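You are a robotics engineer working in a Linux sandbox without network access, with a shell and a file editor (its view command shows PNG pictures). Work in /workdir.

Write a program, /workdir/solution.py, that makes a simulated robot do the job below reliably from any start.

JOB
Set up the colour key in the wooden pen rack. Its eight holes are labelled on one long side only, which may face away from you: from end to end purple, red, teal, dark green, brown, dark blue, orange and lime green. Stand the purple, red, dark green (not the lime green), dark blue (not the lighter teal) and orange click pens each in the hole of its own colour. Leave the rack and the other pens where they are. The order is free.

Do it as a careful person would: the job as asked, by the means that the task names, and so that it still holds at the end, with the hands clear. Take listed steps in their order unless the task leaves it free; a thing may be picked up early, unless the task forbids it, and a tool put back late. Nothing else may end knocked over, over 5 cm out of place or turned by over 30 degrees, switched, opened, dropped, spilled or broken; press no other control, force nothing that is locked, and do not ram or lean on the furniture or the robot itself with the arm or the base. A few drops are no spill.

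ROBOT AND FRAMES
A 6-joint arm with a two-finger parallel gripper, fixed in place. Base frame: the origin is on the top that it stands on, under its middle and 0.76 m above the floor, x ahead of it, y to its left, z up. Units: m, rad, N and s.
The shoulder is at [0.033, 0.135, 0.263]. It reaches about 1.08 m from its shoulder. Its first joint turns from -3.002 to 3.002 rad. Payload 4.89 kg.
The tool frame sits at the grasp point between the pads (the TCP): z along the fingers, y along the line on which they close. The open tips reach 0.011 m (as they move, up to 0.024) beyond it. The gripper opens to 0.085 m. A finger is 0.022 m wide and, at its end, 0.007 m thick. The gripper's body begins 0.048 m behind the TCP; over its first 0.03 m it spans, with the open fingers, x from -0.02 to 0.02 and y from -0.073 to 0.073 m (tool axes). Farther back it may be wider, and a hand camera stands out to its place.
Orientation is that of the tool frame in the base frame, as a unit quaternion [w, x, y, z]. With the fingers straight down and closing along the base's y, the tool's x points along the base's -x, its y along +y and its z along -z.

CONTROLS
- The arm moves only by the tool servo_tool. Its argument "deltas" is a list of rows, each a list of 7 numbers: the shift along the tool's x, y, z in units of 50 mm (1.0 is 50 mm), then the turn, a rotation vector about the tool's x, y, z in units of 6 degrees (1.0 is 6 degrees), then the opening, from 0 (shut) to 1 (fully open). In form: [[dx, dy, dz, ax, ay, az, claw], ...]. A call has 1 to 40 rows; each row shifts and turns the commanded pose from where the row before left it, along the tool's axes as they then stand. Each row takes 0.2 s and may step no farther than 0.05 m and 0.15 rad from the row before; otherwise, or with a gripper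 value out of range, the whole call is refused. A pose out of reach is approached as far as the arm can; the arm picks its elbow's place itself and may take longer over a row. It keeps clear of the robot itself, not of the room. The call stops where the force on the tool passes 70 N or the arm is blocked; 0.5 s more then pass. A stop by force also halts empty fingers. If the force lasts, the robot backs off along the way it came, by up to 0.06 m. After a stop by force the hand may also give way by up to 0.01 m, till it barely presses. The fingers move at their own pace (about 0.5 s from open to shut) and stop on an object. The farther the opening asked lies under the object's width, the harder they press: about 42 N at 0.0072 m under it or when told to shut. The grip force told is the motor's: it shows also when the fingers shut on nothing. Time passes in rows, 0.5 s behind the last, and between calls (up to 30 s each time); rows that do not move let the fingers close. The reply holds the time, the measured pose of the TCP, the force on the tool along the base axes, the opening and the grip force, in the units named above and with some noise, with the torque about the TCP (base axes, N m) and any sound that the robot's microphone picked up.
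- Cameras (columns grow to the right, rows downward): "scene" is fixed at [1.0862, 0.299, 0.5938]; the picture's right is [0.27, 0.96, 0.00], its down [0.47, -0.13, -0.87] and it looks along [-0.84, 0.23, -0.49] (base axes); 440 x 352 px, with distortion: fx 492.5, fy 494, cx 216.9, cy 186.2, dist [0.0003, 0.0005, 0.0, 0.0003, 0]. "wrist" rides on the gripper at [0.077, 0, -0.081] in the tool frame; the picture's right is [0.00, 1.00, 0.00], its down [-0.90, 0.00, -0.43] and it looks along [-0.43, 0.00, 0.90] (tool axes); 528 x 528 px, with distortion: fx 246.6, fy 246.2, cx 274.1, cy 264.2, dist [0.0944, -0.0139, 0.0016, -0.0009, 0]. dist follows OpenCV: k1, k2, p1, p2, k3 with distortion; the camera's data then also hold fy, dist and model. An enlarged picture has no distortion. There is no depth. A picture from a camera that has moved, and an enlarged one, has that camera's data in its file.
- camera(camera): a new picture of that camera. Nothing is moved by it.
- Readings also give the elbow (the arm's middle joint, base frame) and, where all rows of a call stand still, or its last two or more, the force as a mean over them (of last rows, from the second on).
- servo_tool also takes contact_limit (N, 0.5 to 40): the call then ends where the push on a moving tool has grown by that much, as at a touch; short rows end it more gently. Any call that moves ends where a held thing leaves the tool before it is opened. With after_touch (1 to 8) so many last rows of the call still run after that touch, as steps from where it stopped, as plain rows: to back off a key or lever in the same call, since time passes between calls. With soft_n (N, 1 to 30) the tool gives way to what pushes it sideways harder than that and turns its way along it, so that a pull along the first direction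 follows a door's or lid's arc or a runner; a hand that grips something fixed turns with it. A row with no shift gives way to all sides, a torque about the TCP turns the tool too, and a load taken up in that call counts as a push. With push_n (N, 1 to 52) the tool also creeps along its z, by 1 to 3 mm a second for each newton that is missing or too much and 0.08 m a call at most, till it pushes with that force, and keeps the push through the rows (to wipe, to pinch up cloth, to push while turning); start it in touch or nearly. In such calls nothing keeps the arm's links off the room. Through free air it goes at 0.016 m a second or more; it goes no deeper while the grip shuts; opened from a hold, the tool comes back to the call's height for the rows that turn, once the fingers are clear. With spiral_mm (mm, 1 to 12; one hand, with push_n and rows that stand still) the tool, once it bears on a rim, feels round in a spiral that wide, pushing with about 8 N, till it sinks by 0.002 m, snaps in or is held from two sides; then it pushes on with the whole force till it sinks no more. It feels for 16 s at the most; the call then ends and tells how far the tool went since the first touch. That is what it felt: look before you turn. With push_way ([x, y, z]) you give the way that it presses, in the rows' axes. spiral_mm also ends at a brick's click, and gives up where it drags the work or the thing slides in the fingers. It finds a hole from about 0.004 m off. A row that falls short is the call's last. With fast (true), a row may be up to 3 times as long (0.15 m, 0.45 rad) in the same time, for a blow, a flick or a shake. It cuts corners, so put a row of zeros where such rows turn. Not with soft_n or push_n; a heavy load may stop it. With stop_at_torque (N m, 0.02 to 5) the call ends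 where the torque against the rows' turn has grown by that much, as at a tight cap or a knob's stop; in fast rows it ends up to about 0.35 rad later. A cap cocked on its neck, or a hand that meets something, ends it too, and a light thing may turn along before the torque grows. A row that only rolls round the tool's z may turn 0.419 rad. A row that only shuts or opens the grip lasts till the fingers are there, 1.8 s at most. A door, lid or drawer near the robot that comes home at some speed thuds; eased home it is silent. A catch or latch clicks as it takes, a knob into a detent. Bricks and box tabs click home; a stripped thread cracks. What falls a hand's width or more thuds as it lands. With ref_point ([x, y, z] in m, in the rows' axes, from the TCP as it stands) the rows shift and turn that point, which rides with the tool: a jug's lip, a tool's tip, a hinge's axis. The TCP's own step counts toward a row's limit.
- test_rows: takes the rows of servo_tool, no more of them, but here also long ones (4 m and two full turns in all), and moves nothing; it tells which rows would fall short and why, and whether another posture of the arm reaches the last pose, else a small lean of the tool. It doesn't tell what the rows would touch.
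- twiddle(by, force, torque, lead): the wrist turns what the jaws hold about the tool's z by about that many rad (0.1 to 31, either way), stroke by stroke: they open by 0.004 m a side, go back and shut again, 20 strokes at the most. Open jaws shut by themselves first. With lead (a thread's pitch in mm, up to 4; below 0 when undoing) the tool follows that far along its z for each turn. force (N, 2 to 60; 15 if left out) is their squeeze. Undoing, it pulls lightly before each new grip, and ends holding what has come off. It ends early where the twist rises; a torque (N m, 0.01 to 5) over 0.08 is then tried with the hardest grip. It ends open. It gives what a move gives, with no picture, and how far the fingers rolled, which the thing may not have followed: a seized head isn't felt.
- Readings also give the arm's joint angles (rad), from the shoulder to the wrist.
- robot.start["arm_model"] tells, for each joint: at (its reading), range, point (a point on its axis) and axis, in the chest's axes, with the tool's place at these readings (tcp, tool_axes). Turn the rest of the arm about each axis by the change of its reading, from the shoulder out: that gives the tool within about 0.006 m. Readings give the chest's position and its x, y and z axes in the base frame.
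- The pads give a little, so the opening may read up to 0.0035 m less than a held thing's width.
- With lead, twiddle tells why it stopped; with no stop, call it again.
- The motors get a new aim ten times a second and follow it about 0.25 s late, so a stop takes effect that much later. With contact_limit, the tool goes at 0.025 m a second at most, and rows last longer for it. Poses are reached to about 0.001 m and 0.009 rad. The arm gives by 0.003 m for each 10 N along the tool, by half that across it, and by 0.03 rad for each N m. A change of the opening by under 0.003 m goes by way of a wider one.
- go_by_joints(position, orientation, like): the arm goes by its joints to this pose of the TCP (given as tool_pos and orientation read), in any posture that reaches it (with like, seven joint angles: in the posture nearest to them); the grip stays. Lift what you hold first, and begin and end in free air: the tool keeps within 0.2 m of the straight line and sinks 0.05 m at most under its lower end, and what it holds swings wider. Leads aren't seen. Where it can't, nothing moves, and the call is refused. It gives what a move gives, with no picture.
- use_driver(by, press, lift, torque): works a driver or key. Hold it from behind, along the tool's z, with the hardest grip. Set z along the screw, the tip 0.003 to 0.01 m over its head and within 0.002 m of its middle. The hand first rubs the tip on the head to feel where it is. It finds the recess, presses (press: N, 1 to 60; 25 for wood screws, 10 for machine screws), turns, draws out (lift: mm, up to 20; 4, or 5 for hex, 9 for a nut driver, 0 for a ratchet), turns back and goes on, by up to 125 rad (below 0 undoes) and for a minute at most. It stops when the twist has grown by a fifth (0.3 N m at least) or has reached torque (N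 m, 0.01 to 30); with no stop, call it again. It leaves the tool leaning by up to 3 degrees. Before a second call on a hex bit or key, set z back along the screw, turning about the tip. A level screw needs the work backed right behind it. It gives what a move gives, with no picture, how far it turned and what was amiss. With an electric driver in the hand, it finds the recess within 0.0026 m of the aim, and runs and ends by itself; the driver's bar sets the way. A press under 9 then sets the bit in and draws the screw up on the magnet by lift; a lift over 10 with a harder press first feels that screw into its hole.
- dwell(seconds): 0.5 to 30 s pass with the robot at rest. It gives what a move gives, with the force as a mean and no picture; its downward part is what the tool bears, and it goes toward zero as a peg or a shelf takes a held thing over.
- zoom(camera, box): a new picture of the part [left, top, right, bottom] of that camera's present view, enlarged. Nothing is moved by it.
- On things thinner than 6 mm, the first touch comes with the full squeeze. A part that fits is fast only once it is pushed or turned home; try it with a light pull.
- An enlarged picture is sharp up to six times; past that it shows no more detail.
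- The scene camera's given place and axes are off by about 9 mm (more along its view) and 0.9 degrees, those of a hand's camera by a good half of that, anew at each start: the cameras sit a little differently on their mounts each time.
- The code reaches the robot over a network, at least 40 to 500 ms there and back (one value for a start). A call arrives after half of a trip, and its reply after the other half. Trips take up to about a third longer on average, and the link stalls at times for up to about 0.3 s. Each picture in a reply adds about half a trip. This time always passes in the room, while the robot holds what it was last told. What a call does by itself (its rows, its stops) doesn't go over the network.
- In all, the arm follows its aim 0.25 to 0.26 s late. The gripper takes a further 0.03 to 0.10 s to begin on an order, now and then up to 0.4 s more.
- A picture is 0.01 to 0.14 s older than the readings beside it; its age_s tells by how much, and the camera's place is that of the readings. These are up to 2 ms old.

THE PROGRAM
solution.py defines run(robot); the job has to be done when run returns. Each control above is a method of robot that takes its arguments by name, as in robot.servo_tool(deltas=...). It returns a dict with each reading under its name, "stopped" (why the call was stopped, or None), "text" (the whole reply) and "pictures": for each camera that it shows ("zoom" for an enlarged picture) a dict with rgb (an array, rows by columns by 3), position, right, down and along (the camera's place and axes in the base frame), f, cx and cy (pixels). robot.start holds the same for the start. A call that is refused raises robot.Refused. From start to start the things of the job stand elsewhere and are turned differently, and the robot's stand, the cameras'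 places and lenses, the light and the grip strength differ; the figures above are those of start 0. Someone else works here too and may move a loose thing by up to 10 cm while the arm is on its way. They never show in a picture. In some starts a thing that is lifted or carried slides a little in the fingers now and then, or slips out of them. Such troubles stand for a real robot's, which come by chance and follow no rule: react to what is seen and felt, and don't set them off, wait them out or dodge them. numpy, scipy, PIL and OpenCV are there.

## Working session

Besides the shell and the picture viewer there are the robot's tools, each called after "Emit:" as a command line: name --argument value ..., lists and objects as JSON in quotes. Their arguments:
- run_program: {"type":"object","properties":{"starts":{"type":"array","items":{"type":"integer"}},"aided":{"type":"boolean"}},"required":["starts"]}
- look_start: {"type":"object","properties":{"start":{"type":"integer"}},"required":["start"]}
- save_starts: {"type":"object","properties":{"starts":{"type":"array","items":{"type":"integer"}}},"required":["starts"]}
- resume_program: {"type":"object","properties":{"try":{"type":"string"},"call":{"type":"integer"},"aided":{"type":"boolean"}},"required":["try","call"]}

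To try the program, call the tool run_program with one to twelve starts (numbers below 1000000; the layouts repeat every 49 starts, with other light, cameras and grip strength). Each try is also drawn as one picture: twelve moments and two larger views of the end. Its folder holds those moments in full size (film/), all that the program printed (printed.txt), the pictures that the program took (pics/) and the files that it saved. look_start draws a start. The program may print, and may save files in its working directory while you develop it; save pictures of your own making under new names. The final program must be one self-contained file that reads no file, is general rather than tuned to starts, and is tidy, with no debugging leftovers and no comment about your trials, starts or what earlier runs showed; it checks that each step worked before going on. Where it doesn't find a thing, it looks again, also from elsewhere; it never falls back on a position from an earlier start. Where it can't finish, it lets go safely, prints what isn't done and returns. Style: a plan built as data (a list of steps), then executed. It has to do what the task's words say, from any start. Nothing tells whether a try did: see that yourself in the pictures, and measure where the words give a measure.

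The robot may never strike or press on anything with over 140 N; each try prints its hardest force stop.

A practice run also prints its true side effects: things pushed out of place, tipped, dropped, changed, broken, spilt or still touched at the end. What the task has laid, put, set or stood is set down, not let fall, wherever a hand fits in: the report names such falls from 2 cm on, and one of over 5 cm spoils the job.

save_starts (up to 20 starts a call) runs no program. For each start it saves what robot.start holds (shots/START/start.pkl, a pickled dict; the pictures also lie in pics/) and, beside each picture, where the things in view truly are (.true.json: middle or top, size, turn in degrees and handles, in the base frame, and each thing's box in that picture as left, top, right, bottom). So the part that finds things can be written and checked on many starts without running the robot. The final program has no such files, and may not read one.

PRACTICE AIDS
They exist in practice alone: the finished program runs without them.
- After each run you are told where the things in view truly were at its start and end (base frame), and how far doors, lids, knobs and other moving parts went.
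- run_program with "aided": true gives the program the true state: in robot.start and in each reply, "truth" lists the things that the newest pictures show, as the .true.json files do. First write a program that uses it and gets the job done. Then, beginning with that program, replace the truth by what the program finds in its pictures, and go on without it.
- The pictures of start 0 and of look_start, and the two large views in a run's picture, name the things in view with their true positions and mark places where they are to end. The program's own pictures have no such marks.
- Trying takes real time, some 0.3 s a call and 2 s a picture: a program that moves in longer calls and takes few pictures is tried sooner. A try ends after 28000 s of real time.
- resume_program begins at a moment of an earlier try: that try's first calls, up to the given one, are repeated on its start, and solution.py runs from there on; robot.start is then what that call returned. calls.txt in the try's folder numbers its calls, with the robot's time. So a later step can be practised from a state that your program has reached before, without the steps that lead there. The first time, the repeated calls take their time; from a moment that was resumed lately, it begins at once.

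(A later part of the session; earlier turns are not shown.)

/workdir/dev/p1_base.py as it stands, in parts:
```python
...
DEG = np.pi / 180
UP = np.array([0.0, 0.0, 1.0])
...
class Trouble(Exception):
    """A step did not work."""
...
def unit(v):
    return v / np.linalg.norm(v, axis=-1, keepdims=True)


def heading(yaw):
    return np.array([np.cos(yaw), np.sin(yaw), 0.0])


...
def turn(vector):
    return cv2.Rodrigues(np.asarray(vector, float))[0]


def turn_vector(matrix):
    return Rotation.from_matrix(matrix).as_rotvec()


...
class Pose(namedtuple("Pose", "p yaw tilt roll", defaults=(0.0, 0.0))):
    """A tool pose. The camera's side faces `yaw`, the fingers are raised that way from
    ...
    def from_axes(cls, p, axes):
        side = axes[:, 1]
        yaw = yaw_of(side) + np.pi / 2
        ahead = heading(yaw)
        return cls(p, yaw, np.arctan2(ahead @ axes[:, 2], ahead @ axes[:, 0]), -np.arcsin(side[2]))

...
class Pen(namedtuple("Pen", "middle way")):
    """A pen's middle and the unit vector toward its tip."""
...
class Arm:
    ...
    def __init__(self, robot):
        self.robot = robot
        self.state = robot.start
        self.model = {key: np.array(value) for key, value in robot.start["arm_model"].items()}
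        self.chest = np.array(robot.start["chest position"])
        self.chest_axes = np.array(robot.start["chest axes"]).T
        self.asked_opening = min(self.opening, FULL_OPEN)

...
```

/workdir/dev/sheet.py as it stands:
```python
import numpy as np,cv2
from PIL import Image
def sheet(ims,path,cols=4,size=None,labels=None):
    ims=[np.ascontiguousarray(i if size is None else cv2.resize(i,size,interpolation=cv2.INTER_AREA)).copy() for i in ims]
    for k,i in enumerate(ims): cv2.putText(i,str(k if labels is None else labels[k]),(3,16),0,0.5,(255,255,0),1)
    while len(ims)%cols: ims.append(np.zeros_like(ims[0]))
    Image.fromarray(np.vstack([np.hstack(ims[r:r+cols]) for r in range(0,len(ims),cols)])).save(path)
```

Emit:
run_program --starts '[2,6,7,11]' --aided true

```text
start 2: the program ran to its end; ended at 264 s after 155 calls; force stops 0; side effects: none; picture: runs/007_start2/film.png
truly, at the start (base frame, m): orange click pen middle [0.36, 0.81, 0.005], turned -25.0 degrees; orange rack hole top [0.162, 0.575, 0.01], turned 90.0 degrees; blue click pen middle [0.289, 0.595, 0.005], turned 91.0 degrees; blue rack hole top [0.162, 0.549, 0.01], turned 90.0 degrees; green click pen middle [0.247, 0.724, 0.005], turned -84.0 degrees; green rack hole top [0.162, 0.497, 0.01], turned 90.0 degrees; red click pen middle [0.381, 0.6, 0.005], turned -26.0 degrees; red rack hole top [0.163, 0.445, 0.01], turned 90.0 degrees; purple click pen middle [0.335, 0.397, 0.005], turned -16.0 degrees; purple rack hole top [0.163, 0.419, 0.01], turned 90.0 degrees; pen tin lid middle [0.001, 0.54, 0.026], turned to -0.0 degrees (shut 0.0, open 115.0); ruler middle [0.088, 0.55, 0.002], turned 89.0 degrees; pen tin middle [0.0, 0.54, 0.012], turned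 90.0 degrees; pen rack middle [0.162, 0.51, 0.029], turned 90.0 degrees; lime green pen clip middle [0.16, 0.72, 0.012], turned to -0.0 degrees (shut 0.0, open 9.0); lime green pen button middle [0.16, 0.701, 0.005], slid to -0.0 (shut 0.0, open 0.008)
truly, at the end (base frame, m): orange click pen middle [0.165, 0.572, 0.077], turned 127.0 degrees; orange rack hole top [0.162, 0.575, 0.01], turned 90.0 degrees; blue click pen middle [0.165, 0.546, 0.08], turned 136.0 degrees; blue rack hole top [0.162, 0.549, 0.01], turned 90.0 degrees; green click pen middle [0.165, 0.5, 0.08], turned -115.0 degrees; green rack hole top [0.162, 0.497, 0.01], turned 90.0 degrees; red click pen middle [0.159, 0.448, 0.077], turned -39.0 degrees; red rack hole top [0.162, 0.445, 0.01], turned 90.0 degrees; purple click pen middle [0.165, 0.417, 0.077], turned 120.0 degrees; purple rack hole top [0.163, 0.419, 0.01], turned 90.0 degrees; purple pen button middle [0.166, 0.414, 0.141], slid to -0.0 (shut 0.0, open 0.008); green pen button middle [0.166, 0.503, 0.14], slid to 0.0035 (shut 0.0, open 0.008); red pen button middle [0.155, 0.452, 0.141], slid to -0.0 (shut 0.0, open 0.008); blue pen button middle [0.168, 0.544, 0.14], slid to 0.0035 (shut 0.0, open 0.008); green pen clip middle [0.173, 0.5, 0.124], turned to -0.0 degrees (shut 0.0, open 9.0); purple pen clip middle [0.171, 0.41, 0.121], turned to -0.0 degrees (shut 0.0, open 9.0)
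truly, parts that move: pen tin lid turns from 0 (shut) to 115 (open) degrees: -0 at the start, -0 to -0 on the way, -0 at the end; lime green pen clip turns from 0 (shut) to 9 (open) degrees: -0 at the start, -0 to -0 on the way, -0 at the end; lime green pen button slides from 0 (shut) to 8 (open) mm: -0 at the start, -0 to -0 on the way, -0 at the end; red pen clip turns from 0 (shut) to 9 (open) degrees: -0 at the start, -0 to -0 on the way, -0 at the end; blue pen clip turns from 0 (shut) to 9 (open) degrees: -0 at the start, -0 to -0 on the way, -0 at the end; purple pen clip turns from 0 (shut) to 9 (open) degrees: -0 at the start, -0 to -0 on the way, -0 at the end; green pen clip turns from 0 (shut) to 9 (open) degrees: -0 at the start, -0 to -0 on the way, -0 at the end; blue pen button slides from 0 (shut) to 8 (open) mm: 3.5 at the start, 3.5 to 3.5 on the way, 3.5 at the end
21.4 orange (-0.018, 30, 0, 0) True
   touch True [-0.9445 -0.0526 -0.0846] open 0.0101 [0.3, 0.6, 0.7] 37.9
   back -15 0.008 z 0.07
   ins [[0.5, 0.0, 0.6], [-0.5, 0.1, 0.3], [0.4, 0.3, 0.4], [0.2, 0.5, 8.1]] True [0.1626 0.5756 0.01  ] [0.5, 0.4, 1.0]
    {'name': 'orange click pen', 'centre': [0.162, 0.576, 0.077], 'size': [0.134, 0.01, 0.01], 'yaw': -14.0, 'tilt': 89, 'foot_top_z': [0.01, 0.144]}
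70.5 dark blue (-0.018, 30, 0, 0) True
   touch True [-0.0573  0.0706  0.1154] open 0.0101 [-0.4, 0.5, 1.7] 37.6
   back -40 0.0005 z 0.2
   ins [[-0.0, -0.3, 0.5], [0.1, 0.9, -0.1], [0.3, -0.5, -0.0], [0.5, -0.1, 9.9]] True [0.1622 0.5494 0.0121] [0.2, 0.5, 1.7]
    {'name': 'blue click pen', 'centre': [0.165, 0.546, 0.08], 'size': [0.134, 0.01, 0.01], 'yaw': 136.0, 'tilt': 94, 'foot_top_z': [0.012, 0.147]}
127.3 dark green (-0.018, 30, 0, 0) True
   touch False [ 0.2401  0.4384 -0.1846] open 0.0098 [-0.6, 0.0, 2.5] 38.0
   back -15 0.008 z 0.07
   ins [[0.0, 0.6, -0.2], [0.3, -0.4, 0.2], [0.2, -0.2, 0.1], [0.4, 0.0, 10.2]] True [0.1634 0.4971 0.0121] [-0.4, 0.6, 2.1]
    {'name': 'green click pen', 'centre': [0.165, 0.5, 0.08], 'size': [0.134, 0.01, 0.01], 'yaw': -115.0, 'tilt': 91, 'foot_top_z': [0.012, 0.147]}
168.5 red (-0.018, 30, 0, 0) True
   touch True [-0.3983 -0.2751  0.1154] open 0.0097 [0.1, -0.6, 1.0] 37.6
   back -15 0.008 z 0.07
   ins [[0.3, 0.7, 0.3], [0.2, 0.6, 0.2], [-0.3, -0.4, -0.1], [0.1, -0.4, 7.6]] True [0.1628 0.4446 0.0097] [-0.1, 0.8, 1.2]
    {'name': 'red click pen', 'centre': [0.159, 0.448, 0.077], 'size': [0.134, 0.01, 0.01], 'yaw': -39.0, 'tilt': 85, 'foot_top_z': [0.01, 0.144]}
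208.3 purple (-0.018, 30, 0, 0) True
   touch True [-0.5194  0.1567  0.0154] open 0.0103 [0.3, 0.5, 1.1] 38.2
   back -40 0.0004 z 0.07
   ins [[-0.5, 0.3, 1.1], [-0.3, -0.3, -0.4], [0.2, -0.3, -0.0], [0.2, 0.2, 8.3]] True [0.1631 0.4195 0.0104] [0.4, 0.8, 0.9]
    {'name': 'purple click pen', 'centre': [0.165, 0.417, 0.077], 'size': [0.134, 0.01, 0.01], 'yaw': 120.0, 'tilt': 93, 'foot_top_z': [0.01, 0.144]}
todo []

start 6: the program ran to its end; ended at 270 s after 171 calls; force stops 0; side effects: none; picture: runs/007_start6/film.png
truly, at the start (base frame, m): orange click pen middle [0.318, 0.788, 0.005], turned 29.0 degrees; orange rack hole top [0.162, 0.575, 0.01], turned 90.0 degrees; blue click pen middle [0.387, 0.657, 0.005], turned -147.0 degrees; blue rack hole top [0.162, 0.549, 0.01], turned 90.0 degrees; green click pen middle [0.226, 0.725, 0.005], turned 93.0 degrees; green rack hole top [0.162, 0.497, 0.01], turned 90.0 degrees; red click pen middle [0.227, 0.494, 0.005], turned 81.0 degrees; red rack hole top [0.163, 0.445, 0.01], turned 90.0 degrees; purple click pen middle [0.337, 0.576, 0.005], turned 30.0 degrees; purple rack hole top [0.163, 0.419, 0.01], turned 90.0 degrees; red pen clip middle [0.219, 0.45, 0.012], turned to -0.0 degrees (shut 0.0, open 9.0); purple pen clip middle [0.298, 0.553, 0.012], turned to -0.0 degrees (shut 0.0, open 9.0); purple pen button middle [0.281, 0.544, 0.005], slid to -0.0 (shut 0.0, open 0.008); red pen button middle [0.216, 0.431, 0.005], slid to -0.0 (shut 0.0, open 0.008); coaster middle [0.32, 0.29, 0.003], turned 90.0 degrees; pen rack middle [0.162, 0.51, 0.029], turned 90.0 degrees
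truly, at the end (base frame, m): orange click pen middle [0.16, 0.572, 0.077], turned 55.0 degrees; orange rack hole top [0.162, 0.575, 0.01], turned 90.0 degrees; blue click pen middle [0.162, 0.552, 0.08], turned -78.0 degrees; blue rack hole top [0.162, 0.549, 0.01], turned 90.0 degrees; green click pen middle [0.16, 0.5, 0.08], turned -56.0 degrees; green rack hole top [0.162, 0.497, 0.01], turned 90.0 degrees; red click pen middle [0.16, 0.442, 0.077], turned 44.0 degrees; red rack hole top [0.163, 0.445, 0.01], turned 90.0 degrees; purple click pen middle [0.162, 0.422, 0.077], turned -76.0 degrees; purple rack hole top [0.163, 0.419, 0.01], turned 90.0 degrees; green pen button middle [0.158, 0.504, 0.14], slid to 0.0035 (shut 0.0, open 0.008); blue pen button middle [0.161, 0.555, 0.14], slid to 0.0035 (shut 0.0, open 0.008); green pen clip middle [0.165, 0.501, 0.125], turned to -0.0 degrees (shut 0.0, open 9.0); blue pen clip middle [0.167, 0.549, 0.125], turned to -0.0 degrees (shut 0.0, open 9.0); orange pen button middle [0.157, 0.569, 0.141], slid to -0.0 (shut 0.0, open 0.008); red pen button middle [0.156, 0.439, 0.141], slid to -0.0 (shut 0.0, open 0.008)
truly, parts that move: red pen clip turns from 0 (shut) to 9 (open) degrees: -0 at the start, -0 to -0 on the way, -0 at the end; purple pen clip turns from 0 (shut) to 9 (open) degrees: -0 at the start, -0 to -0 on the way, -0 at the end; purple pen button slides from 0 (shut) to 8 (open) mm: -0 at the start, -0 to -0 on the way, -0 at the end; red pen button slides from 0 (shut) to 8 (open) mm: -0 at the start, -0 to -0 on the way, -0 at the end; blue pen clip turns from 0 (shut) to 9 (open) degrees: -0 at the start, -0 to -0 on the way, -0 at the end; green pen clip turns from 0 (shut) to 9 (open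) degrees: -0 at the start, -0 to -0 on the way, -0 at the end; green pen button slides from 0 (shut) to 8 (open) mm: 3.5 at the start, 3.5 to 3.5 on the way, 3.5 at the end; blue pen button slides from 0 (shut) to 8 (open) mm: 3.5 at the start, 3.5 to 3.5 on the way, 3.5 at the end
17.9 orange (-0.018, 30, 0, 0) True
   touch True [-1.0933  0.6259  0.0154] open 0.0102 [0.4, 0.3, 0.2] 30.3
   back -15 0.008 z 0.07
   ins [[0.7, -0.6, -0.3], [-0.2, 0.1, 0.0], [-0.2, 0.1, 0.6], [0.1, 0.4, 8.2]] True [0.1621 0.5752 0.0102] [-0.7, 0.2, 0.6]
    {'name': 'orange click pen', 'centre': [0.16, 0.572, 0.077], 'size': [0.134, 0.01, 0.01], 'yaw': 55.0, 'tilt': 89, 'foot_top_z': [0.01, 0.144]}
57.4 dark blue (-0.018, 30, 0, 0) True
   touch True [ 0.2293 -0.7508  0.0154] open 0.0097 [-0.1, -0.1, 0.9] 30.7
   back -40 0.0005 z 0.07
   ins [[-0.2, -0.1, -0.7], [-0.9, 0.8, 0.4], [1.1, -1.2, -0.0], [-0.2, 0.5, 10.5]] True [0.1623 0.5491 0.0124] [0.5, 0.2, 1.6]
    {'name': 'blue click pen', 'centre': [0.162, 0.552, 0.08], 'size': [0.134, 0.01, 0.01], 'yaw': -78.0, 'tilt': 88, 'foot_top_z': [0.013, 0.147]}
97.7 dark green (-0.018, 30, 0, 0) True
   touch True [ 0.2285 -0.1543  0.2154] open 0.0101 [0.1, 0.4, 0.6] 31.0
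   back -15 0.008 z 0.2
   ins [[-0.6, -0.0, 0.5], [-0.6, -0.0, -0.3], [0.9, -0.4, -0.1], [-0.3, 0.2, 10.2]] True [0.1623 0.4972 0.0121] [0.6, -0.2, 1.9]
    {'name': 'green click pen', 'centre': [0.165, 0.497, 0.08], 'size': [0.134, 0.01, 0.01], 'yaw': -174.0, 'tilt': 92, 'foot_top_z': [0.013, 0.147]}
145.2 purple (-0.018, 30, 0, 0) True
   touch True [ 0.3308 -0.4631  0.0154] open 0.01 [0.4, -1.1, 0.8] 30.3
   back -15 0.008 z 0.07
   ins [[0.0, 0.3, 0.6], [-0.1, 0.6, -0.5], [0.1, 0.4, 0.5], [0.2, 0.1, 7.9]] True [0.1631 0.4187 0.0099] [-0.8, 0.3, 1.0]
    {'name': 'purple click pen', 'centre': [0.162, 0.422, 0.077], 'size': [0.134, 0.01, 0.01], 'yaw': -76.0, 'tilt': 88, 'foot_top_z': [0.01, 0.144]}
181.5 red (0.015, 15, -6, 180) False
   touch True [ 0.0803  0.0182 -0.2682] open 0.0101 [0.0, 0.1, -0.6] 30.8
212.7 red (-0.018, 30, 0, 0) True
   touch True [-0.8972  0.1217  0.1154] open 0.0101 [-0.9, -0.6, 1.3] 31.1
   back 30 -0.0024 z 0.07
   ins [[0.4, -0.0, -0.6], [0.4, -0.0, 0.2], [-0.4, -0.3, -1.0], [0.5, 0.8, 7.9]] True [0.1633 0.4457 0.01  ] [-0.2, -0.4, 1.3]
    {'name': 'red click pen', 'centre': [0.16, 0.442, 0.077], 'size': [0.134, 0.01, 0.01], 'yaw': 44.0, 'tilt': 86, 'foot_top_z': [0.01, 0.144]}
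todo []

start 7: the program ran to its end; ended at 238 s after 155 calls; force stops 0; side effects: none; picture: runs/007_start7/film.png
truly, at the start (base frame, m): orange click pen middle [0.33, 0.834, 0.005], turned -21.0 degrees; orange rack hole top [0.162, 0.575, 0.01], turned 90.0 degrees; blue click pen middle [0.308, 0.713, 0.005], turned -173.0 degrees; blue rack hole top [0.162, 0.549, 0.01], turned 90.0 degrees; green click pen middle [0.335, 0.68, 0.005], turned -180.0 degrees; green rack hole top [0.162, 0.497, 0.01], turned 90.0 degrees; red click pen middle [0.291, 0.457, 0.005], turned -86.0 degrees; red rack hole top [0.163, 0.445, 0.01], turned 90.0 degrees; purple click pen middle [0.386, 0.381, 0.005], turned -15.0 degrees; purple rack hole top [0.163, 0.419, 0.01], turned 90.0 degrees; purple pen clip middle [0.343, 0.393, 0.012], turned to -0.0 degrees (shut 0.0, open 9.0); purple pen button middle [0.324, 0.398, 0.005], slid to -0.0 (shut 0.0, open 0.008); coaster middle [0.32, 0.29, 0.003], turned 90.0 degrees; red pen clip middle [0.288, 0.501, 0.012], turned to -0.0 degrees (shut 0.0, open 9.0); red pen button middle [0.287, 0.52, 0.005], slid to -0.0 (shut 0.0, open 0.008); notepad middle [0.305, 0.145, 0.003], turned 87.0 degrees
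truly, at the end (base frame, m): orange click pen middle [0.165, 0.572, 0.077], turned 121.0 degrees; orange rack hole top [0.162, 0.575, 0.01], turned 90.0 degrees; blue click pen middle [0.166, 0.548, 0.08], turned 174.0 degrees; blue rack hole top [0.162, 0.549, 0.01], turned 90.0 degrees; green click pen middle [0.165, 0.495, 0.08], turned 162.0 degrees; green rack hole top [0.162, 0.497, 0.01], turned 90.0 degrees; red click pen middle [0.162, 0.448, 0.077], turned -85.0 degrees; red rack hole top [0.163, 0.445, 0.01], turned 90.0 degrees; purple click pen middle [0.159, 0.423, 0.077], turned -44.0 degrees; purple rack hole top [0.163, 0.419, 0.01], turned 90.0 degrees; green pen button middle [0.168, 0.494, 0.14], slid to 0.0035 (shut 0.0, open 0.008); blue pen button middle [0.169, 0.548, 0.14], slid to 0.0035 (shut 0.0, open 0.008); green pen clip middle [0.174, 0.492, 0.124], turned to -0.0 degrees (shut 0.0, open 9.0); orange pen button middle [0.168, 0.568, 0.141], slid to -0.0 (shut 0.0, open 0.008); blue pen clip middle [0.174, 0.543, 0.124], turned to -0.0 degrees (shut 0.0, open 9.0); red pen button middle [0.162, 0.451, 0.141], slid to -0.0 (shut 0.0, open 0.008)
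truly, parts that move: purple pen clip turns from 0 (shut) to 9 (open) degrees: -0 at the start, -0 to -0 on the way, -0 at the end; purple pen button slides from 0 (shut) to 8 (open) mm: -0 at the start, -0 to -0 on the way, -0 at the end; red pen clip turns from 0 (shut) to 9 (open) degrees: -0 at the start, -0 to -0 on the way, -0 at the end; red pen button slides from 0 (shut) to 8 (open) mm: -0 at the start, -0 to -0 on the way, -0 at the end; green pen clip turns from 0 (shut) to 9 (open) degrees: -0 at the start, -0 to -0 on the way, -0 at the end; blue pen clip turns from 0 (shut) to 9 (open) degrees: -0 at the start, -0 to -0 on the way, -0 at the end; green pen button slides from 0 (shut) to 8 (open) mm: 3.5 at the start, 3.5 to 3.5 on the way, 3.5 at the end; blue pen button slides from 0 (shut) to 8 (open) mm: 3.5 at the start, 3.5 to 3.5 on the way, 3.5 at the end
19.1 orange (-0.018, 30, 0, 0) True
   touch True [-1.4861 -1.2371 -0.0846] open 0.0099 [0.5, 0.1, 1.9] 33.3
   back -15 0.008 z 0.07
   ins [[-0.6, -0.2, 0.4], [-1.0, -0.1, -0.2], [1.0, -0.2, -0.0], [0.5, 1.4, 8.1]] True [0.1625 0.5766 0.0101] [-0.2, 0.2, 1.0]
    {'name': 'orange click pen', 'centre': [0.161, 0.577, 0.077], 'size': [0.134, 0.01, 0.01], 'yaw': -23.0, 'tilt': 89, 'foot_top_z': [0.01, 0.144]}
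61.9 dark blue (-0.018, 30, 0, 0) True
   touch True [0.3789 0.7049 0.0154] open 0.01 [0.3, 0.0, 0.9] 33.5
   back -40 0.0005 z 0.07
   ins [[-0.4, 0.8, 0.8], [0.7, -0.1, -0.1], [0.4, -0.5, -0.6], [-0.6, 0.1, 10.6]] True [0.1621 0.5491 0.0125] [0.6, 0.8, 1.6]
    {'name': 'blue click pen', 'centre': [0.166, 0.548, 0.08], 'size': [0.134, 0.01, 0.01], 'yaw': 174.0, 'tilt': 93, 'foot_top_z': [0.012, 0.147]}
108.0 dark green (-0.018, 30, 0, 0) True
   touch True [ 0.2263 -0.9     0.0154] open 0.0098 [0.1, -0.2, 1.6] 34.2
   back -15 0.008 z 0.07
   ins [[0.8, -0.2, 0.0], [0.3, 0.7, 0.0], [-0.5, -0.2, 0.3], [0.4, -1.0, 10.1]] True [0.1625 0.496  0.0122] [0.2, 0.3, 1.5]
    {'name': 'green click pen', 'centre': [0.165, 0.495, 0.08], 'size': [0.134, 0.01, 0.01], 'yaw': 162.0, 'tilt': 92, 'foot_top_z': [0.013, 0.147]}
150.2 red (-0.018, 30, 0, 0) True
   touch True [ 0.3282 -0.3238 -0.0846] open 0.0101 [0.6, -0.1, 0.7] 33.5
   back -15 0.008 z 0.2
   ins [[0.3, -0.6, 0.3], [-0.7, -0.4, -0.7], [0.4, 0.4, -0.1], [-0.6, 0.3, 8.5]] True [0.1622 0.4451 0.0105] [-0.8, 1.2, 0.4]
    {'name': 'red click pen', 'centre': [0.162, 0.448, 0.077], 'size': [0.134, 0.01, 0.01], 'yaw': -85.0, 'tilt': 89, 'foot_top_z': [0.01, 0.144]}
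193.3 purple (-0.018, 30, 0, 0) True
   touch True [ 0.0761  0.201  -0.0846] open 0.01 [0.0, -0.5, 0.6] 34.2
   back -40 0.0006 z 0.07
   SLID hover [0.8362 0.5073 1.6278] [0.8641 0.     0.5034] [0.8647 0.     0.5023] 0.01
   ins [[1.1, 0.6, -0.6], [0.0, -0.4, -0.9], [0.0, 0.4, 1.0], [0.2, -1.0, 8.2]] True [0.1637 0.418  0.0101] [0.0, -0.1, -0.6]
    {'name': 'purple click pen', 'centre': [0.159, 0.423, 0.077], 'size': [0.134, 0.01, 0.01], 'yaw': -44.0, 'tilt': 82, 'foot_top_z': [0.01, 0.144]}
todo []

start 11: the program ran to its end; ended at 442 s after 297 calls; force stops 0; side effects: none; picture: runs/007_start11/film.png
truly, at the start (base frame, m): orange click pen middle [0.427, 0.422, 0.005], turned 92.0 degrees; orange rack hole top [0.162, 0.575, 0.01], turned 90.0 degrees; blue click pen middle [0.412, 0.604, 0.005], turned 154.0 degrees; blue rack hole top [0.162, 0.549, 0.01], turned 90.0 degrees; green click pen middle [0.314, 0.794, 0.005], turned -117.0 degrees; green rack hole top [0.162, 0.497, 0.01], turned 90.0 degrees; red click pen middle [0.351, 0.413, 0.005], turned -6.0 degrees; red rack hole top [0.163, 0.445, 0.01], turned 90.0 degrees; purple click pen middle [0.329, 0.512, 0.005], turned -8.0 degrees; purple rack hole top [0.163, 0.419, 0.01], turned 90.0 degrees; pen tin lid middle [0.001, 0.54, 0.026], turned to -0.0 degrees (shut 0.0, open 115.0); pen tin middle [0.0, 0.54, 0.012], turned 90.0 degrees; reading plan sheet middle [-0.06, 0.75, 0.0], its own corners [[0.038, 0.667, 0.0], [0.051, 0.815, 0.001], [-0.158, 0.833, 0.0], [-0.171, 0.685, 0.0]], 100% lying open; ruler middle [0.088, 0.55, 0.002], turned 89.0 degrees; pen rack middle [0.162, 0.51, 0.029], turned 90.0 degrees; lime green pen clip middle [0.16, 0.72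, 0.012], turned to -0.0 degrees (shut 0.0, open 9.0)
truly, at the end (base frame, m): orange click pen middle [0.165, 0.578, 0.077], turned -134.0 degrees; orange rack hole top [0.162, 0.575, 0.01], turned 90.0 degrees; blue click pen middle [0.165, 0.549, 0.08], turned -180.0 degrees; blue rack hole top [0.162, 0.549, 0.01], turned 90.0 degrees; green click pen middle [0.401, 0.74, 0.005], turned -117.0 degrees; green rack hole top [0.162, 0.497, 0.01], turned 90.0 degrees; red click pen middle [0.165, 0.443, 0.077], turned 118.0 degrees; red rack hole top [0.163, 0.445, 0.01], turned 90.0 degrees; purple click pen middle [0.165, 0.416, 0.077], turned 112.0 degrees; purple rack hole top [0.163, 0.419, 0.01], turned 90.0 degrees; blue pen button middle [0.166, 0.549, 0.14], slid to 0.0035 (shut 0.0, open 0.008); blue pen clip middle [0.171, 0.545, 0.124], turned to -0.0 degrees (shut 0.0, open 9.0); red pen button middle [0.166, 0.44, 0.141], slid to -0.0 (shut 0.0, open 0.008); orange pen button middle [0.17, 0.582, 0.141], slid to -0.0 (shut 0.0, open 0.008); orange pen clip middle [0.175, 0.579, 0.121], turned to -0.0 degrees (shut 0.0, open 9.0); red pen clip middle [0.173, 0.438, 0.121], turned to -0.0 degrees (shut 0.0, open 9.0)
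truly, parts that move: pen tin lid turns from 0 (shut) to 115 (open) degrees: -0 at the start, -0 to -0 on the way, -0 at the end; lime green pen clip turns from 0 (shut) to 9 (open) degrees: -0 at the start, -0 to -0 on the way, -0 at the end; purple pen clip turns from 0 (shut) to 9 (open) degrees: -0 at the start, -0 to -0 on the way, -0 at the end; blue pen clip turns from 0 (shut) to 9 (open) degrees: -0 at the start, -0 to -0 on the way, -0 at the end; red pen clip turns from 0 (shut) to 9 (open) degrees: -0 at the start, -0 to -0 on the way, -0 at the end; orange pen clip turns from 0 (shut) to 9 (open) degrees: -0 at the start, -0 to -0 on the way, -0 at the end; purple pen button slides from 0 (shut) to 8 (open) mm: -0 at the start, -0 to -0 on the way, -0 at the end; blue pen button slides from 0 (shut) to 8 (open) mm: 3.5 at the start, 3.5 to 3.5 on the way, 3.5 at the end
 [-0.2, -0.2, -0.3], [0.0, -0.5, 7.5]] True [0.1616 0.5742 0.0095] [0.5, -0.9, 0.8]
    {'name': 'orange click pen', 'centre': [0.165, 0.578, 0.077], 'size': [0.134, 0.01, 0.01], 'yaw': -134.0, 'tilt': 92, 'foot_top_z': [0.01, 0.144]}
64.6 dark blue (-0.018, 30, 0, 0) True
   touch True [-0.4017 -1.1249  0.0154] open 0.0099 [0.2, 0.1, 0.5] 20.7
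   back -40 0.0005 z 0.07
   ins [[-0.1, 0.3, -0.4], [-0.2, -0.2, 0.3], [0.1, 0.2, 0.7], [1.6, 0.1, 11.1]] True [0.1639 0.5492 0.0131] [0.5, 0.4, 1.5]
    {'name': 'blue click pen', 'centre': [0.165, 0.549, 0.08], 'size': [0.134, 0.01, 0.01], 'yaw': -180.0, 'tilt': 91, 'foot_top_z': [0.013, 0.147]}
110.8 red (-0.018, 30, 0, 0) True
   touch True [-0.0384  1.2599 -0.0846] open 0.01 [0.0, -0.9, 1.3] 20.9
   back -15 0.008 z 0.07
   ins [[0.7, -0.4, -0.5], [-0.8, -0.2, 1.0], [0.5, -0.4, -0.7], [-0.9, 0.7, 8.7]] True [0.1624 0.446  0.0106] [0.1, 1.2, 0.8]
    {'name': 'red click pen', 'centre': [0.165, 0.443, 0.077], 'size': [0.134, 0.01, 0.01], 'yaw': 118.0, 'tilt': 92, 'foot_top_z': [0.01, 0.144]}
152.6 purple (-0.018, 30, 0, 0) True
   touch True [ 0.0745 -0.3494  0.1154] open 0.0097 [0.7, -0.7, 3.3] 20.6
   back -40 0.0007 z 0.07
   ins [[0.9, 0.6, 0.8], [0.7, 0.9, 0.1], [-0.8, -0.6, 0.4], [0.3, 1.0, 9.1]] True [0.1635 0.4203 0.0111] [0.1, 0.7, 0.6]
    {'name': 'purple click pen', 'centre': [0.165, 0.416, 0.077], 'size': [0.134, 0.01, 0.01], 'yaw': 112.0, 'tilt': 93, 'foot_top_z': [0.01, 0.144]}
192.4 dark green (0.0, 0, 0, 0) False
   touch True [ 0.6  0.4 -0.1] open 0.0101 [0.0, 0.3, 0.2] 20.9
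219.8 dark green (0.0, 0, 0, 0) False
   touch True [0.3 0.1 0.1] open 0.01 [0.1, 0.4, 0.0] 20.8
244.0 dark green (0.0, 0, 0, 0) False
   touch True [ 0.2 -0.2  0.1] open 0.0099 [-0.4, 0.6, 0.8] 20.8
269.8 dark green (0.0, 0, 0, 0) False
   touch True [ 0.   0.2 -0.1] open 0.01 [-0.4, -0.3, -0.2] 20.9
292.9 dark green (0.0, 0, 0, 0) False
   touch False [0.  0.4 0. ] open 0.0099 [-1.0, -1.0, 4.6] 21.1
315.5 dark green (0.0, 0, 0, 0) False
   touch True [ 0.6 -0.2  0.1] open 0.0093 [0.2, -0.5, 0.9] 20.7
340.0 dark green (0.0, 0, 0, 0) False
   touch True [-0.7  0.3 -0.2] open 0.0096 [0.2, -0.4, 1.6] 20.6
364.4 dark green (0.0, 0, 0, 0) False
   touch True [-1.   1.7  0.2] open 0.0098 [-0.2, 0.2, 0.4] 21.3
387.2 dark green (0.0, 0, 0, 0) False
   touch True [0.3 0.7 0.1] open 0.0102 [0.2, -0.4, 0.9] 21.1
411.6 dark green (0.0, 0, 0, 0) False
   touch True [-0.2  0.1  0.3] open 0.0101 [1.4, -0.4, 0.4] 20.4
todo ['dark green']
```

```bash
cd /workdir; cat > dev/p2a_view.py <<'E'


# ---------------------------------------------------------------- pictures

class View:
    """An undistorted picture and where it was taken from; `axes` has the columns right, down and along."""

    def __init__(self, picture, place, axes, tool=None):
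        self.picture, self.place, self.axes, self.tool = picture, place, axes, tool
        self.rgb = np.asarray(picture["rgb"], np.float32)
        self.f, self.centre = picture["f"], np.array([picture["cx"], picture["cy"]])

    @classmethod
    def as_given(cls, picture, tool=None):
        return cls(picture, np.array(picture["position"]),
                   np.column_stack([picture[key] for key in ("right", "down", "along")]), tool)

    def project(self, points):
        local = (points - self.place) @ self.axes
        return local[..., :2] / np.maximum(local[..., 2:], 1e-4) * self.f + self.centre

    def rays(self, pixels):
        return unit(np.c_[(pixels - self.centre) / self.f, np.ones(len(pixels))]) @ self.axes.T

    def shows(self, points):
        pixels = self.project(points)
        return np.all((pixels >= 0) & (pixels <= np.subtract(self.rgb.shape[1::-1], 1)), axis=-1)

    def sample(self, image, points):
        """The image's values where the points show, and zero outside of it."""
        pixels = self.project(points).astype(np.float32)
        values = cv2.remap(image, pixels.reshape(-1, pixels.shape[-2], 2), None, cv2.INTER_LINEAR)
        return values.reshape(pixels.shape[:-1] + image.shape[2:])

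    def footprint(self, z, cell, farthest=1.0):
        """A level grid of points, rows along x, that covers the picture within the arm's surroundings."""
        rows, columns = self.rgb.shape[:2]
        rays = self.rays(np.array([[0, 0], [columns, 0], [0, rows], [columns, rows]]))
        corners = self.place + rays * (z - self.place[2]) / np.minimum(rays[:, 2:], -0.1)
        return grid(np.clip(corners.min(0), -farthest, farthest - 0.2), np.clip(corners.max(0), 0.2 - farthest, farthest), z, cell)


def grid(low, high, z, cell):
    x, y = np.meshgrid(np.arange(low[0], high[0], cell), np.arange(low[1], high[1], cell), indexing="ij")
    return np.stack([x, y, np.full_like(x, z)], axis=-1)


def blur(image, sigma):
    return cv2.GaussianBlur(image, (0, 0), sigma)


def common_marks(views):
    """Marks on the desk that two views share: the views' numbers and the marks' rays in each."""
    sift, found = cv2.SIFT_create(2500, contrastThreshold=0.02), []
    for view in views:
        cell = view.place[2] / view.f
        plane = view.footprint(0.0, cell)
        shade = np.log(view.rgb.mean(2) + 10)
        flat = view.sample(np.clip(128 + 300 * (shade - blur(shade, 12)), 0, 255), plane).astype(np.uint8)
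        marks, looks = sift.detectAndCompute(flat, cv2.erode(view.shows(plane).astype(np.uint8), np.ones((15, 15))))
        if len(marks) < 2:
            raise Trouble("a picture shows no marks to calibrate on")
        cells = np.array([mark.pt[::-1] for mark in marks]) - 0.25
        found.append((plane[0, 0] + np.c_[cells * cell, np.zeros(len(cells))], looks))
    numbers, rays = [], []
    for i, j in itertools.combinations(range(len(views)), 2):
        for best, second in cv2.BFMatcher().knnMatch(found[i][1], found[j][1], k=2):
            a, b = found[i][0][best.queryIdx], found[j][0][best.trainIdx]
            if best.distance < 0.75 * second.distance and np.linalg.norm(a - b) < 0.05:
                numbers.append((i, j))
                rays.append((unit(a - views[i].place) @ views[i].axes, unit(b - views[j].place) @ views[j].axes))
    return np.array(numbers), np.array(rays)


def calibrate(views):
    """The hand camera's true shift and turn from its given pose, in its own axes, and the height at
    which the desk top then lies: those for which all views agree on the marks of the desk top."""
    numbers, rays = common_marks(views)
    if len(numbers) < 60:
        raise Trouble("too few marks to calibrate on")
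    places, axes = np.array([v.place for v in views])[numbers], np.array([v.axes for v in views])[numbers]

    def misses(x, chosen):
        origins = places[chosen] + axes[chosen] @ x[:3]
        ways = np.einsum("mkij,mkj->mki", axes[chosen], rays[chosen] @ turn(x[3:6]).T)
        hits = origins + ways * (x[6] - origins[..., 2:]) / ways[..., 2:]
        return (hits[:, 0, :2] - hits[:, 1, :2]).ravel()

    x, chosen = np.zeros(7), np.ones(len(numbers), bool)
    for scale in (0.005, 0.001, 0.0003):
        x = least_squares(misses, x, loss="cauchy", f_scale=scale, x_scale=0.01, gtol=1e-14, args=(chosen,)).x
        chosen = np.linalg.norm(misses(x, slice(None)).reshape(-1, 2), axis=1) < 3 * scale
    if chosen.sum() < 50:
        raise Trouble("the views disagree on the desk top")
    calibrate.info=(len(chosen),chosen.sum(),misses(x,chosen).std(),[(tuple(int(v) for v in p),int(k.sum()),(misses(x,k).reshape(-1,2).mean(0)*1000).round(2).tolist()) for p in np.unique(numbers,axis=0) if (k:=chosen&(numbers==p).all(1)).sum()>3]) #DBG
    return x[:3], turn(x[3:6]), x[6]
E
cat > dev/h.py <<'E'
import sys,pickle,time,glob; sys.path.insert(0,'dev')
from sheet import sheet
for f in sorted(glob.glob('dev/p[0-9]*.py')): exec(compile(open(f).read(),f,'exec'))
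np.set_printoptions(precision=2,suppress=True,linewidth=170)
TN={'purple':'purple','red':'red','dark green':'green','dark blue':'blue','orange':'orange','lime green':'lime green','teal':'teal'}
def tool(c):
    w,x,y,z=c['state']['orientation']; return Pose.from_axes(np.array(c['state']['tool_pos']),Rotation.from_quat([x,y,z,w]).as_matrix())
def load(d): return pickle.load(open(d+'/log.pkl','rb'))
RUNS=sorted(glob.glob('runs/00[67]_*'))
E
cat > dev/t3.py <<'E'
exec(open('dev/h.py').read())
for d in RUNS:
    L=[c for c in load(d) if c['tag']!='scene']
    V=[View.as_given(c['pic'],tool(c)) for c in L]
    for S in (V[:6],V):
        A=np.vstack([np.c_[v.tool.axes,np.eye(3)] for v in S]); b=np.concatenate([v.place-v.tool.p for v in S])
        x=np.linalg.lstsq(A,b)[0]; print(d,'mount,bias',x*1000,'res',(A@x-b).std()*1000,abs(A@x-b).max()*1000)
    print('  rot',np.std([turn_vector((V[0].tool.axes.T@V[0].axes).T@v.tool.axes.T@v.axes) for v in V],0)*1000)
    t=time.time(); s,R,z=calibrate(V[:6]); print('  cal',s*1000,turn_vector(R)/DEG,z*1000,time.time()-t,calibrate.info[:3])
print(calibrate.info[3])
E
python3 dev/t3.py
```

```text
runs/006_start1 mount,bias [ 74.36  -0.02 -75.83  -1.36  -0.19  -0.  ] res 0.1164359261709706 0.21992824484333556
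runs/006_start1 mount,bias [ 74.29  -0.01 -75.92  -1.46  -0.19  -0.05] res 0.15077353968422674 0.41982284028035943
  rot [0.85 0.75 0.74]
  cal [ -1.79  -4.86 -17.89] [ 0.15  0.09 -0.01] -0.07469523807787187 1.4120357036590576 (3102, np.int64(2342), np.float64(0.0002473798370048336))
runs/006_start5 mount,bias [ 76.9   -0.22 -81.81   1.41   0.77  -0.4 ] res 0.07789039943237742 0.16433008891143752
runs/006_start5 mount,bias [ 76.93  -0.01 -81.51   1.53   0.67  -0.12] res 0.16364675587093108 0.4557037192686256
  rot [2.03 1.73 1.73]
  cal [ -0.58  -6.87 -11.23] [-0.71  0.19  0.13] -0.11931229792609246 1.2984163761138916 (3301, np.int64(2553), np.float64(0.0002699235186156318))
runs/007_start11 mount,bias [ 76.94   0.01 -82.17   1.6   -0.    -0.74] res 0.19851858460468502 0.5087142240908921
runs/007_start11 mount,bias [ 76.9    0.02 -81.43   1.58  -0.04  -0.01] res 0.18579585986648733 0.6264841001317814
  rot [1.15 1.23 0.93]
  cal [ 2.92  3.72 -3.21] [0.08 0.04 0.07] 0.4567155162687265 1.2026491165161133 (3484, np.int64(2740), np.float64(0.00028745503902050676))
runs/007_start2 mount,bias [ 77.     0.03 -81.14  -1.51   0.28   0.22] res 0.11230799203384151 0.20232068237749368
runs/007_start2 mount,bias [ 76.93   0.02 -81.51  -1.58   0.25  -0.07] res 0.16261990052750278 0.4736164760271271
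  rot [0.79 1.01 0.7 ]
  cal [ 5.47 -0.15  4.56] [ 0.41 -0.05  0.13] -0.07280948418336126 1.2340753078460693 (3129, np.int64(2600), np.float64(0.00025018432949273906))
runs/007_start6 mount,bias [ 76.99  -0.03 -82.52  -1.48   0.32  -1.08] res 0.13568912541902778 0.2946080804037826
runs/007_start6 mount,bias [ 76.89   0.02 -81.45  -1.33   0.3    0.02] res 0.16746452640639398 0.43819694377425156
  rot [0.98 0.79 0.81]
  cal [ 2.37  5.15 12.89] [-0.55 -0.06 -0.18] -0.2019901564814675 1.3004615306854248 (3276, np.int64(2772), np.float64(0.00024212966776858316))
runs/007_start7 mount,bias [ 76.99  -0.13 -81.97  -1.22  -1.16  -0.66] res 0.17126829606214056 0.34189349453664364
runs/007_start7 mount,bias [ 76.92  -0.02 -81.5   -1.23  -1.18  -0.07] res 0.16789170859560718 0.43743395834381327
  rot [1.16 1.06 0.77]
  cal [-4.15  0.76  4.41] [ 0.3   0.19 -0.02] -0.32678148397154627 1.2339322566986084 (3395, np.int64(2766), np.float64(0.00026050315777669236))
[((0, 1), 196, [0.13, -0.09]), ((0, 3), 184, [0.2, -0.1]), ((0, 4), 703, [-0.04, -0.03]), ((0, 5), 162, [0.05, -0.08]), ((1, 2), 430, [-0.02, 0.15]), ((1, 3), 79, [0.11, 0.09]), ((1, 4), 157, [-0.24, 0.1]), ((1, 5), 73, [0.09, 0.1]), ((2, 3), 80, [-0.09, 0.11]), ((2, 4), 8, [-0.32, -0.04]), ((2, 5), 75, [0.06, -0.05]), ((3, 4), 183, [-0.07, 0.03]), ((3, 5), 273, [0.12, -0.06]), ((4, 5), 162, [0.16, -0.07])]
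```

```bash
cd /workdir; python3 - <<'E'
s=open('dev/p2a_view.py').read()
s=s[:s.index('def calibrate(views)')]+'''class Mount(namedtuple("Mount", "shift twist offset")):
    """What the hand camera's given pose is off by: a shift and a twist in its own axes, and an offset in
    the base frame between the camera's readings and the tool's."""

    def view(self, picture, tool):
        given = View.as_given(picture)
        return View(picture, given.place + given.axes @ self.shift - self.offset, given.axes @ turn(self.twist), tool)


def calibrate(views):
    """The mount for which views, taken as given from several sides, agree on the marks of the desk top."""
    numbers, rays = common_marks(views)
    if len(numbers) < 100:
        raise Trouble("too few marks to calibrate on")
    places, axes = np.array([v.place for v in views])[numbers], np.array([v.axes for v in views])[numbers]

    def misses(x, chosen):
        origins = places[chosen] + axes[chosen] @ x[:3]
        ways = np.einsum("mkij,mkj->mki", axes[chosen], rays[chosen] @ turn(x[3:]).T)
        hits = origins - ways * origins[..., 2:] / ways[..., 2:]
        return (hits[:, 0, :2] - hits[:, 1, :2]).ravel()

    x, chosen = np.zeros(6), np.ones(len(numbers), bool)
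    for scale in (0.005, 0.001, 0.0003):
        x = least_squares(misses, x, loss="cauchy", f_scale=scale, x_scale=0.01, gtol=1e-14, args=(chosen,)).x
        chosen = np.linalg.norm(misses(x, slice(None)).reshape(-1, 2), axis=1) < 3 * scale
        if chosen.sum() < 60:
            raise Trouble("the views disagree on the desk top")
    terms = np.vstack([np.c_[v.tool.axes, np.eye(3)[:, :2]] for v in views])
    offset = np.linalg.lstsq(terms, np.concatenate([v.place - v.tool.p for v in views]), rcond=None)[0][3:]
    return Mount(x[:3], x[3:], np.r_[offset, 0.0])
'''
open('dev/p2a_view.py','w').write(s)
open('dev/h.py','a').write('''
import os
def views(d):
    L=load(d); W=[c for c in L if c['tag']!='scene']
    if not os.path.exists('dev/cal_'+d[5:]+'.pkl'): pickle.dump(tuple(calibrate([View.as_given(c['pic'],tool(c)) for c in W[:6]])),open('dev/cal_'+d[5:]+'.pkl','wb'))
    m=Mount(*pickle.load(open('dev/cal_'+d[5:]+'.pkl','rb')))
    for c in W:
        v=m.view(c['pic'],tool(c)); v.tag,_,v.col=c['tag'].partition(' '); v.T={t['name']:t for t in c['truth']}; v.opening=c['state']['opening']; v.run=d[9:]
        yield v
def tpen(v,col):
    t=v.T[TN[col]+' click pen']; b=v.T.get(TN[col]+' pen button')
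    return Pen(np.array(t['centre']),unit(np.array(b['axis'])) if b else heading(t['yaw']*DEG))
''')
E
cat > dev/t4.py <<'E'
exec(open('dev/h.py').read())
ims=[]
for d in RUNS[:1]+RUNS[2:]:
    for v in views(d):
        if v.tag=='high':
            p=tpen(v,v.col); side=np.cross(UP,p.way)
            S,Tt=np.meshgrid(np.arange(-80,80,0.25)/1000,np.arange(-10,10,0.25)/1000)
            im=v.sample(v.rgb,p.middle+S[...,None]*p.way+Tt[...,None]*side)
            def st(a):
                c=np.median(a.reshape(-1,3),0); h=cv2.cvtColor(c[None,None].astype(np.float32),cv2.COLOR_RGB2HSV)[0,0]; return '%3d %.2f %3d'%tuple(h)
            if len(ims)<100 and not(v.run=='start11' and v.T['green click pen']['centre'][1]<0.79): 
                print(v.run,v.col[-6:],'|',st(im[28:52,260:420]),'|',st(im[28:52,460:520]),'|',st(im[np.r_[0:10,70:80]]))
                im=im.astype(np.uint8); im[:5,::40]=255; ims.append(im)
sheet(ims[:24],'dev/a.png',3)
E
python3 dev/t4.py | sort -k2,2
```

```text
start1  green | 151 0.77 102 | 234 0.08  60 |  25 0.74  62
start11  green | 148 0.67 112 | 280 0.07  63 |  23 0.78  86
start2  green | 150 0.62  82 | 262 0.09  37 |  23 0.81  51
start6  green | 152 0.70 146 | 234 0.10  73 |  24 0.70 100
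start7  green | 152 0.82 127 | 243 0.08  65 |  25 0.70 107
start1 k blue | 233 0.67 171 | 234 0.08  60 |  22 0.71  71
start11 k blue | 231 0.85 207 | 283 0.06  76 |  23 0.67 119
start2 k blue | 232 0.82 181 | 246 0.10  65 |  25 0.76  86
start6 k blue | 233 0.74 218 | 233 0.09  82 |  28 0.67 125
start7 k blue | 232 0.83 184 | 242 0.07  68 |  24 0.71  98
start1 orange |  21 0.82 175 | 242 0.05  37 |  26 0.75  64
start11 orange |  24 0.86 254 | 285 0.06  72 |  22 0.79  92
start2 orange |  25 0.95 184 | 249 0.10  59 |  22 0.77  61
start6 orange |  23 0.78 245 | 233 0.09  77 |  22 0.71  94
start7 orange |  24 0.94 173 | 244 0.07  52 |  24 0.75  63
start1 purple | 253 0.75 139 | 233 0.08  60 |  24 0.83  80
start11 purple | 257 0.74 111 | 283 0.06  66 |  22 0.79  85
start2 purple | 254 0.78 116 | 248 0.10  58 |  22 0.81  75
start6 purple | 253 0.73 176 | 233 0.10  81 |  25 0.73 102
start7 purple | 255 0.76 123 | 249 0.07  58 |  27 0.90  76
start1 red | 358 0.85 117 | 233 0.08  53 |  28 0.70  69
start11 red | 358 0.86 168 | 289 0.06  69 |  22 0.79  92
start2 red | 357 0.87 128 | 251 0.09  61 |  24 0.70  87
start6 red | 357 0.77 189 | 232 0.09  78 |  25 0.71  99
start6 red | 357 0.79 176 | 235 0.08  72 |  24 0.70  82
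start7 red | 358 0.80 125 | 273 0.05  38 |  22 0.84  59
```

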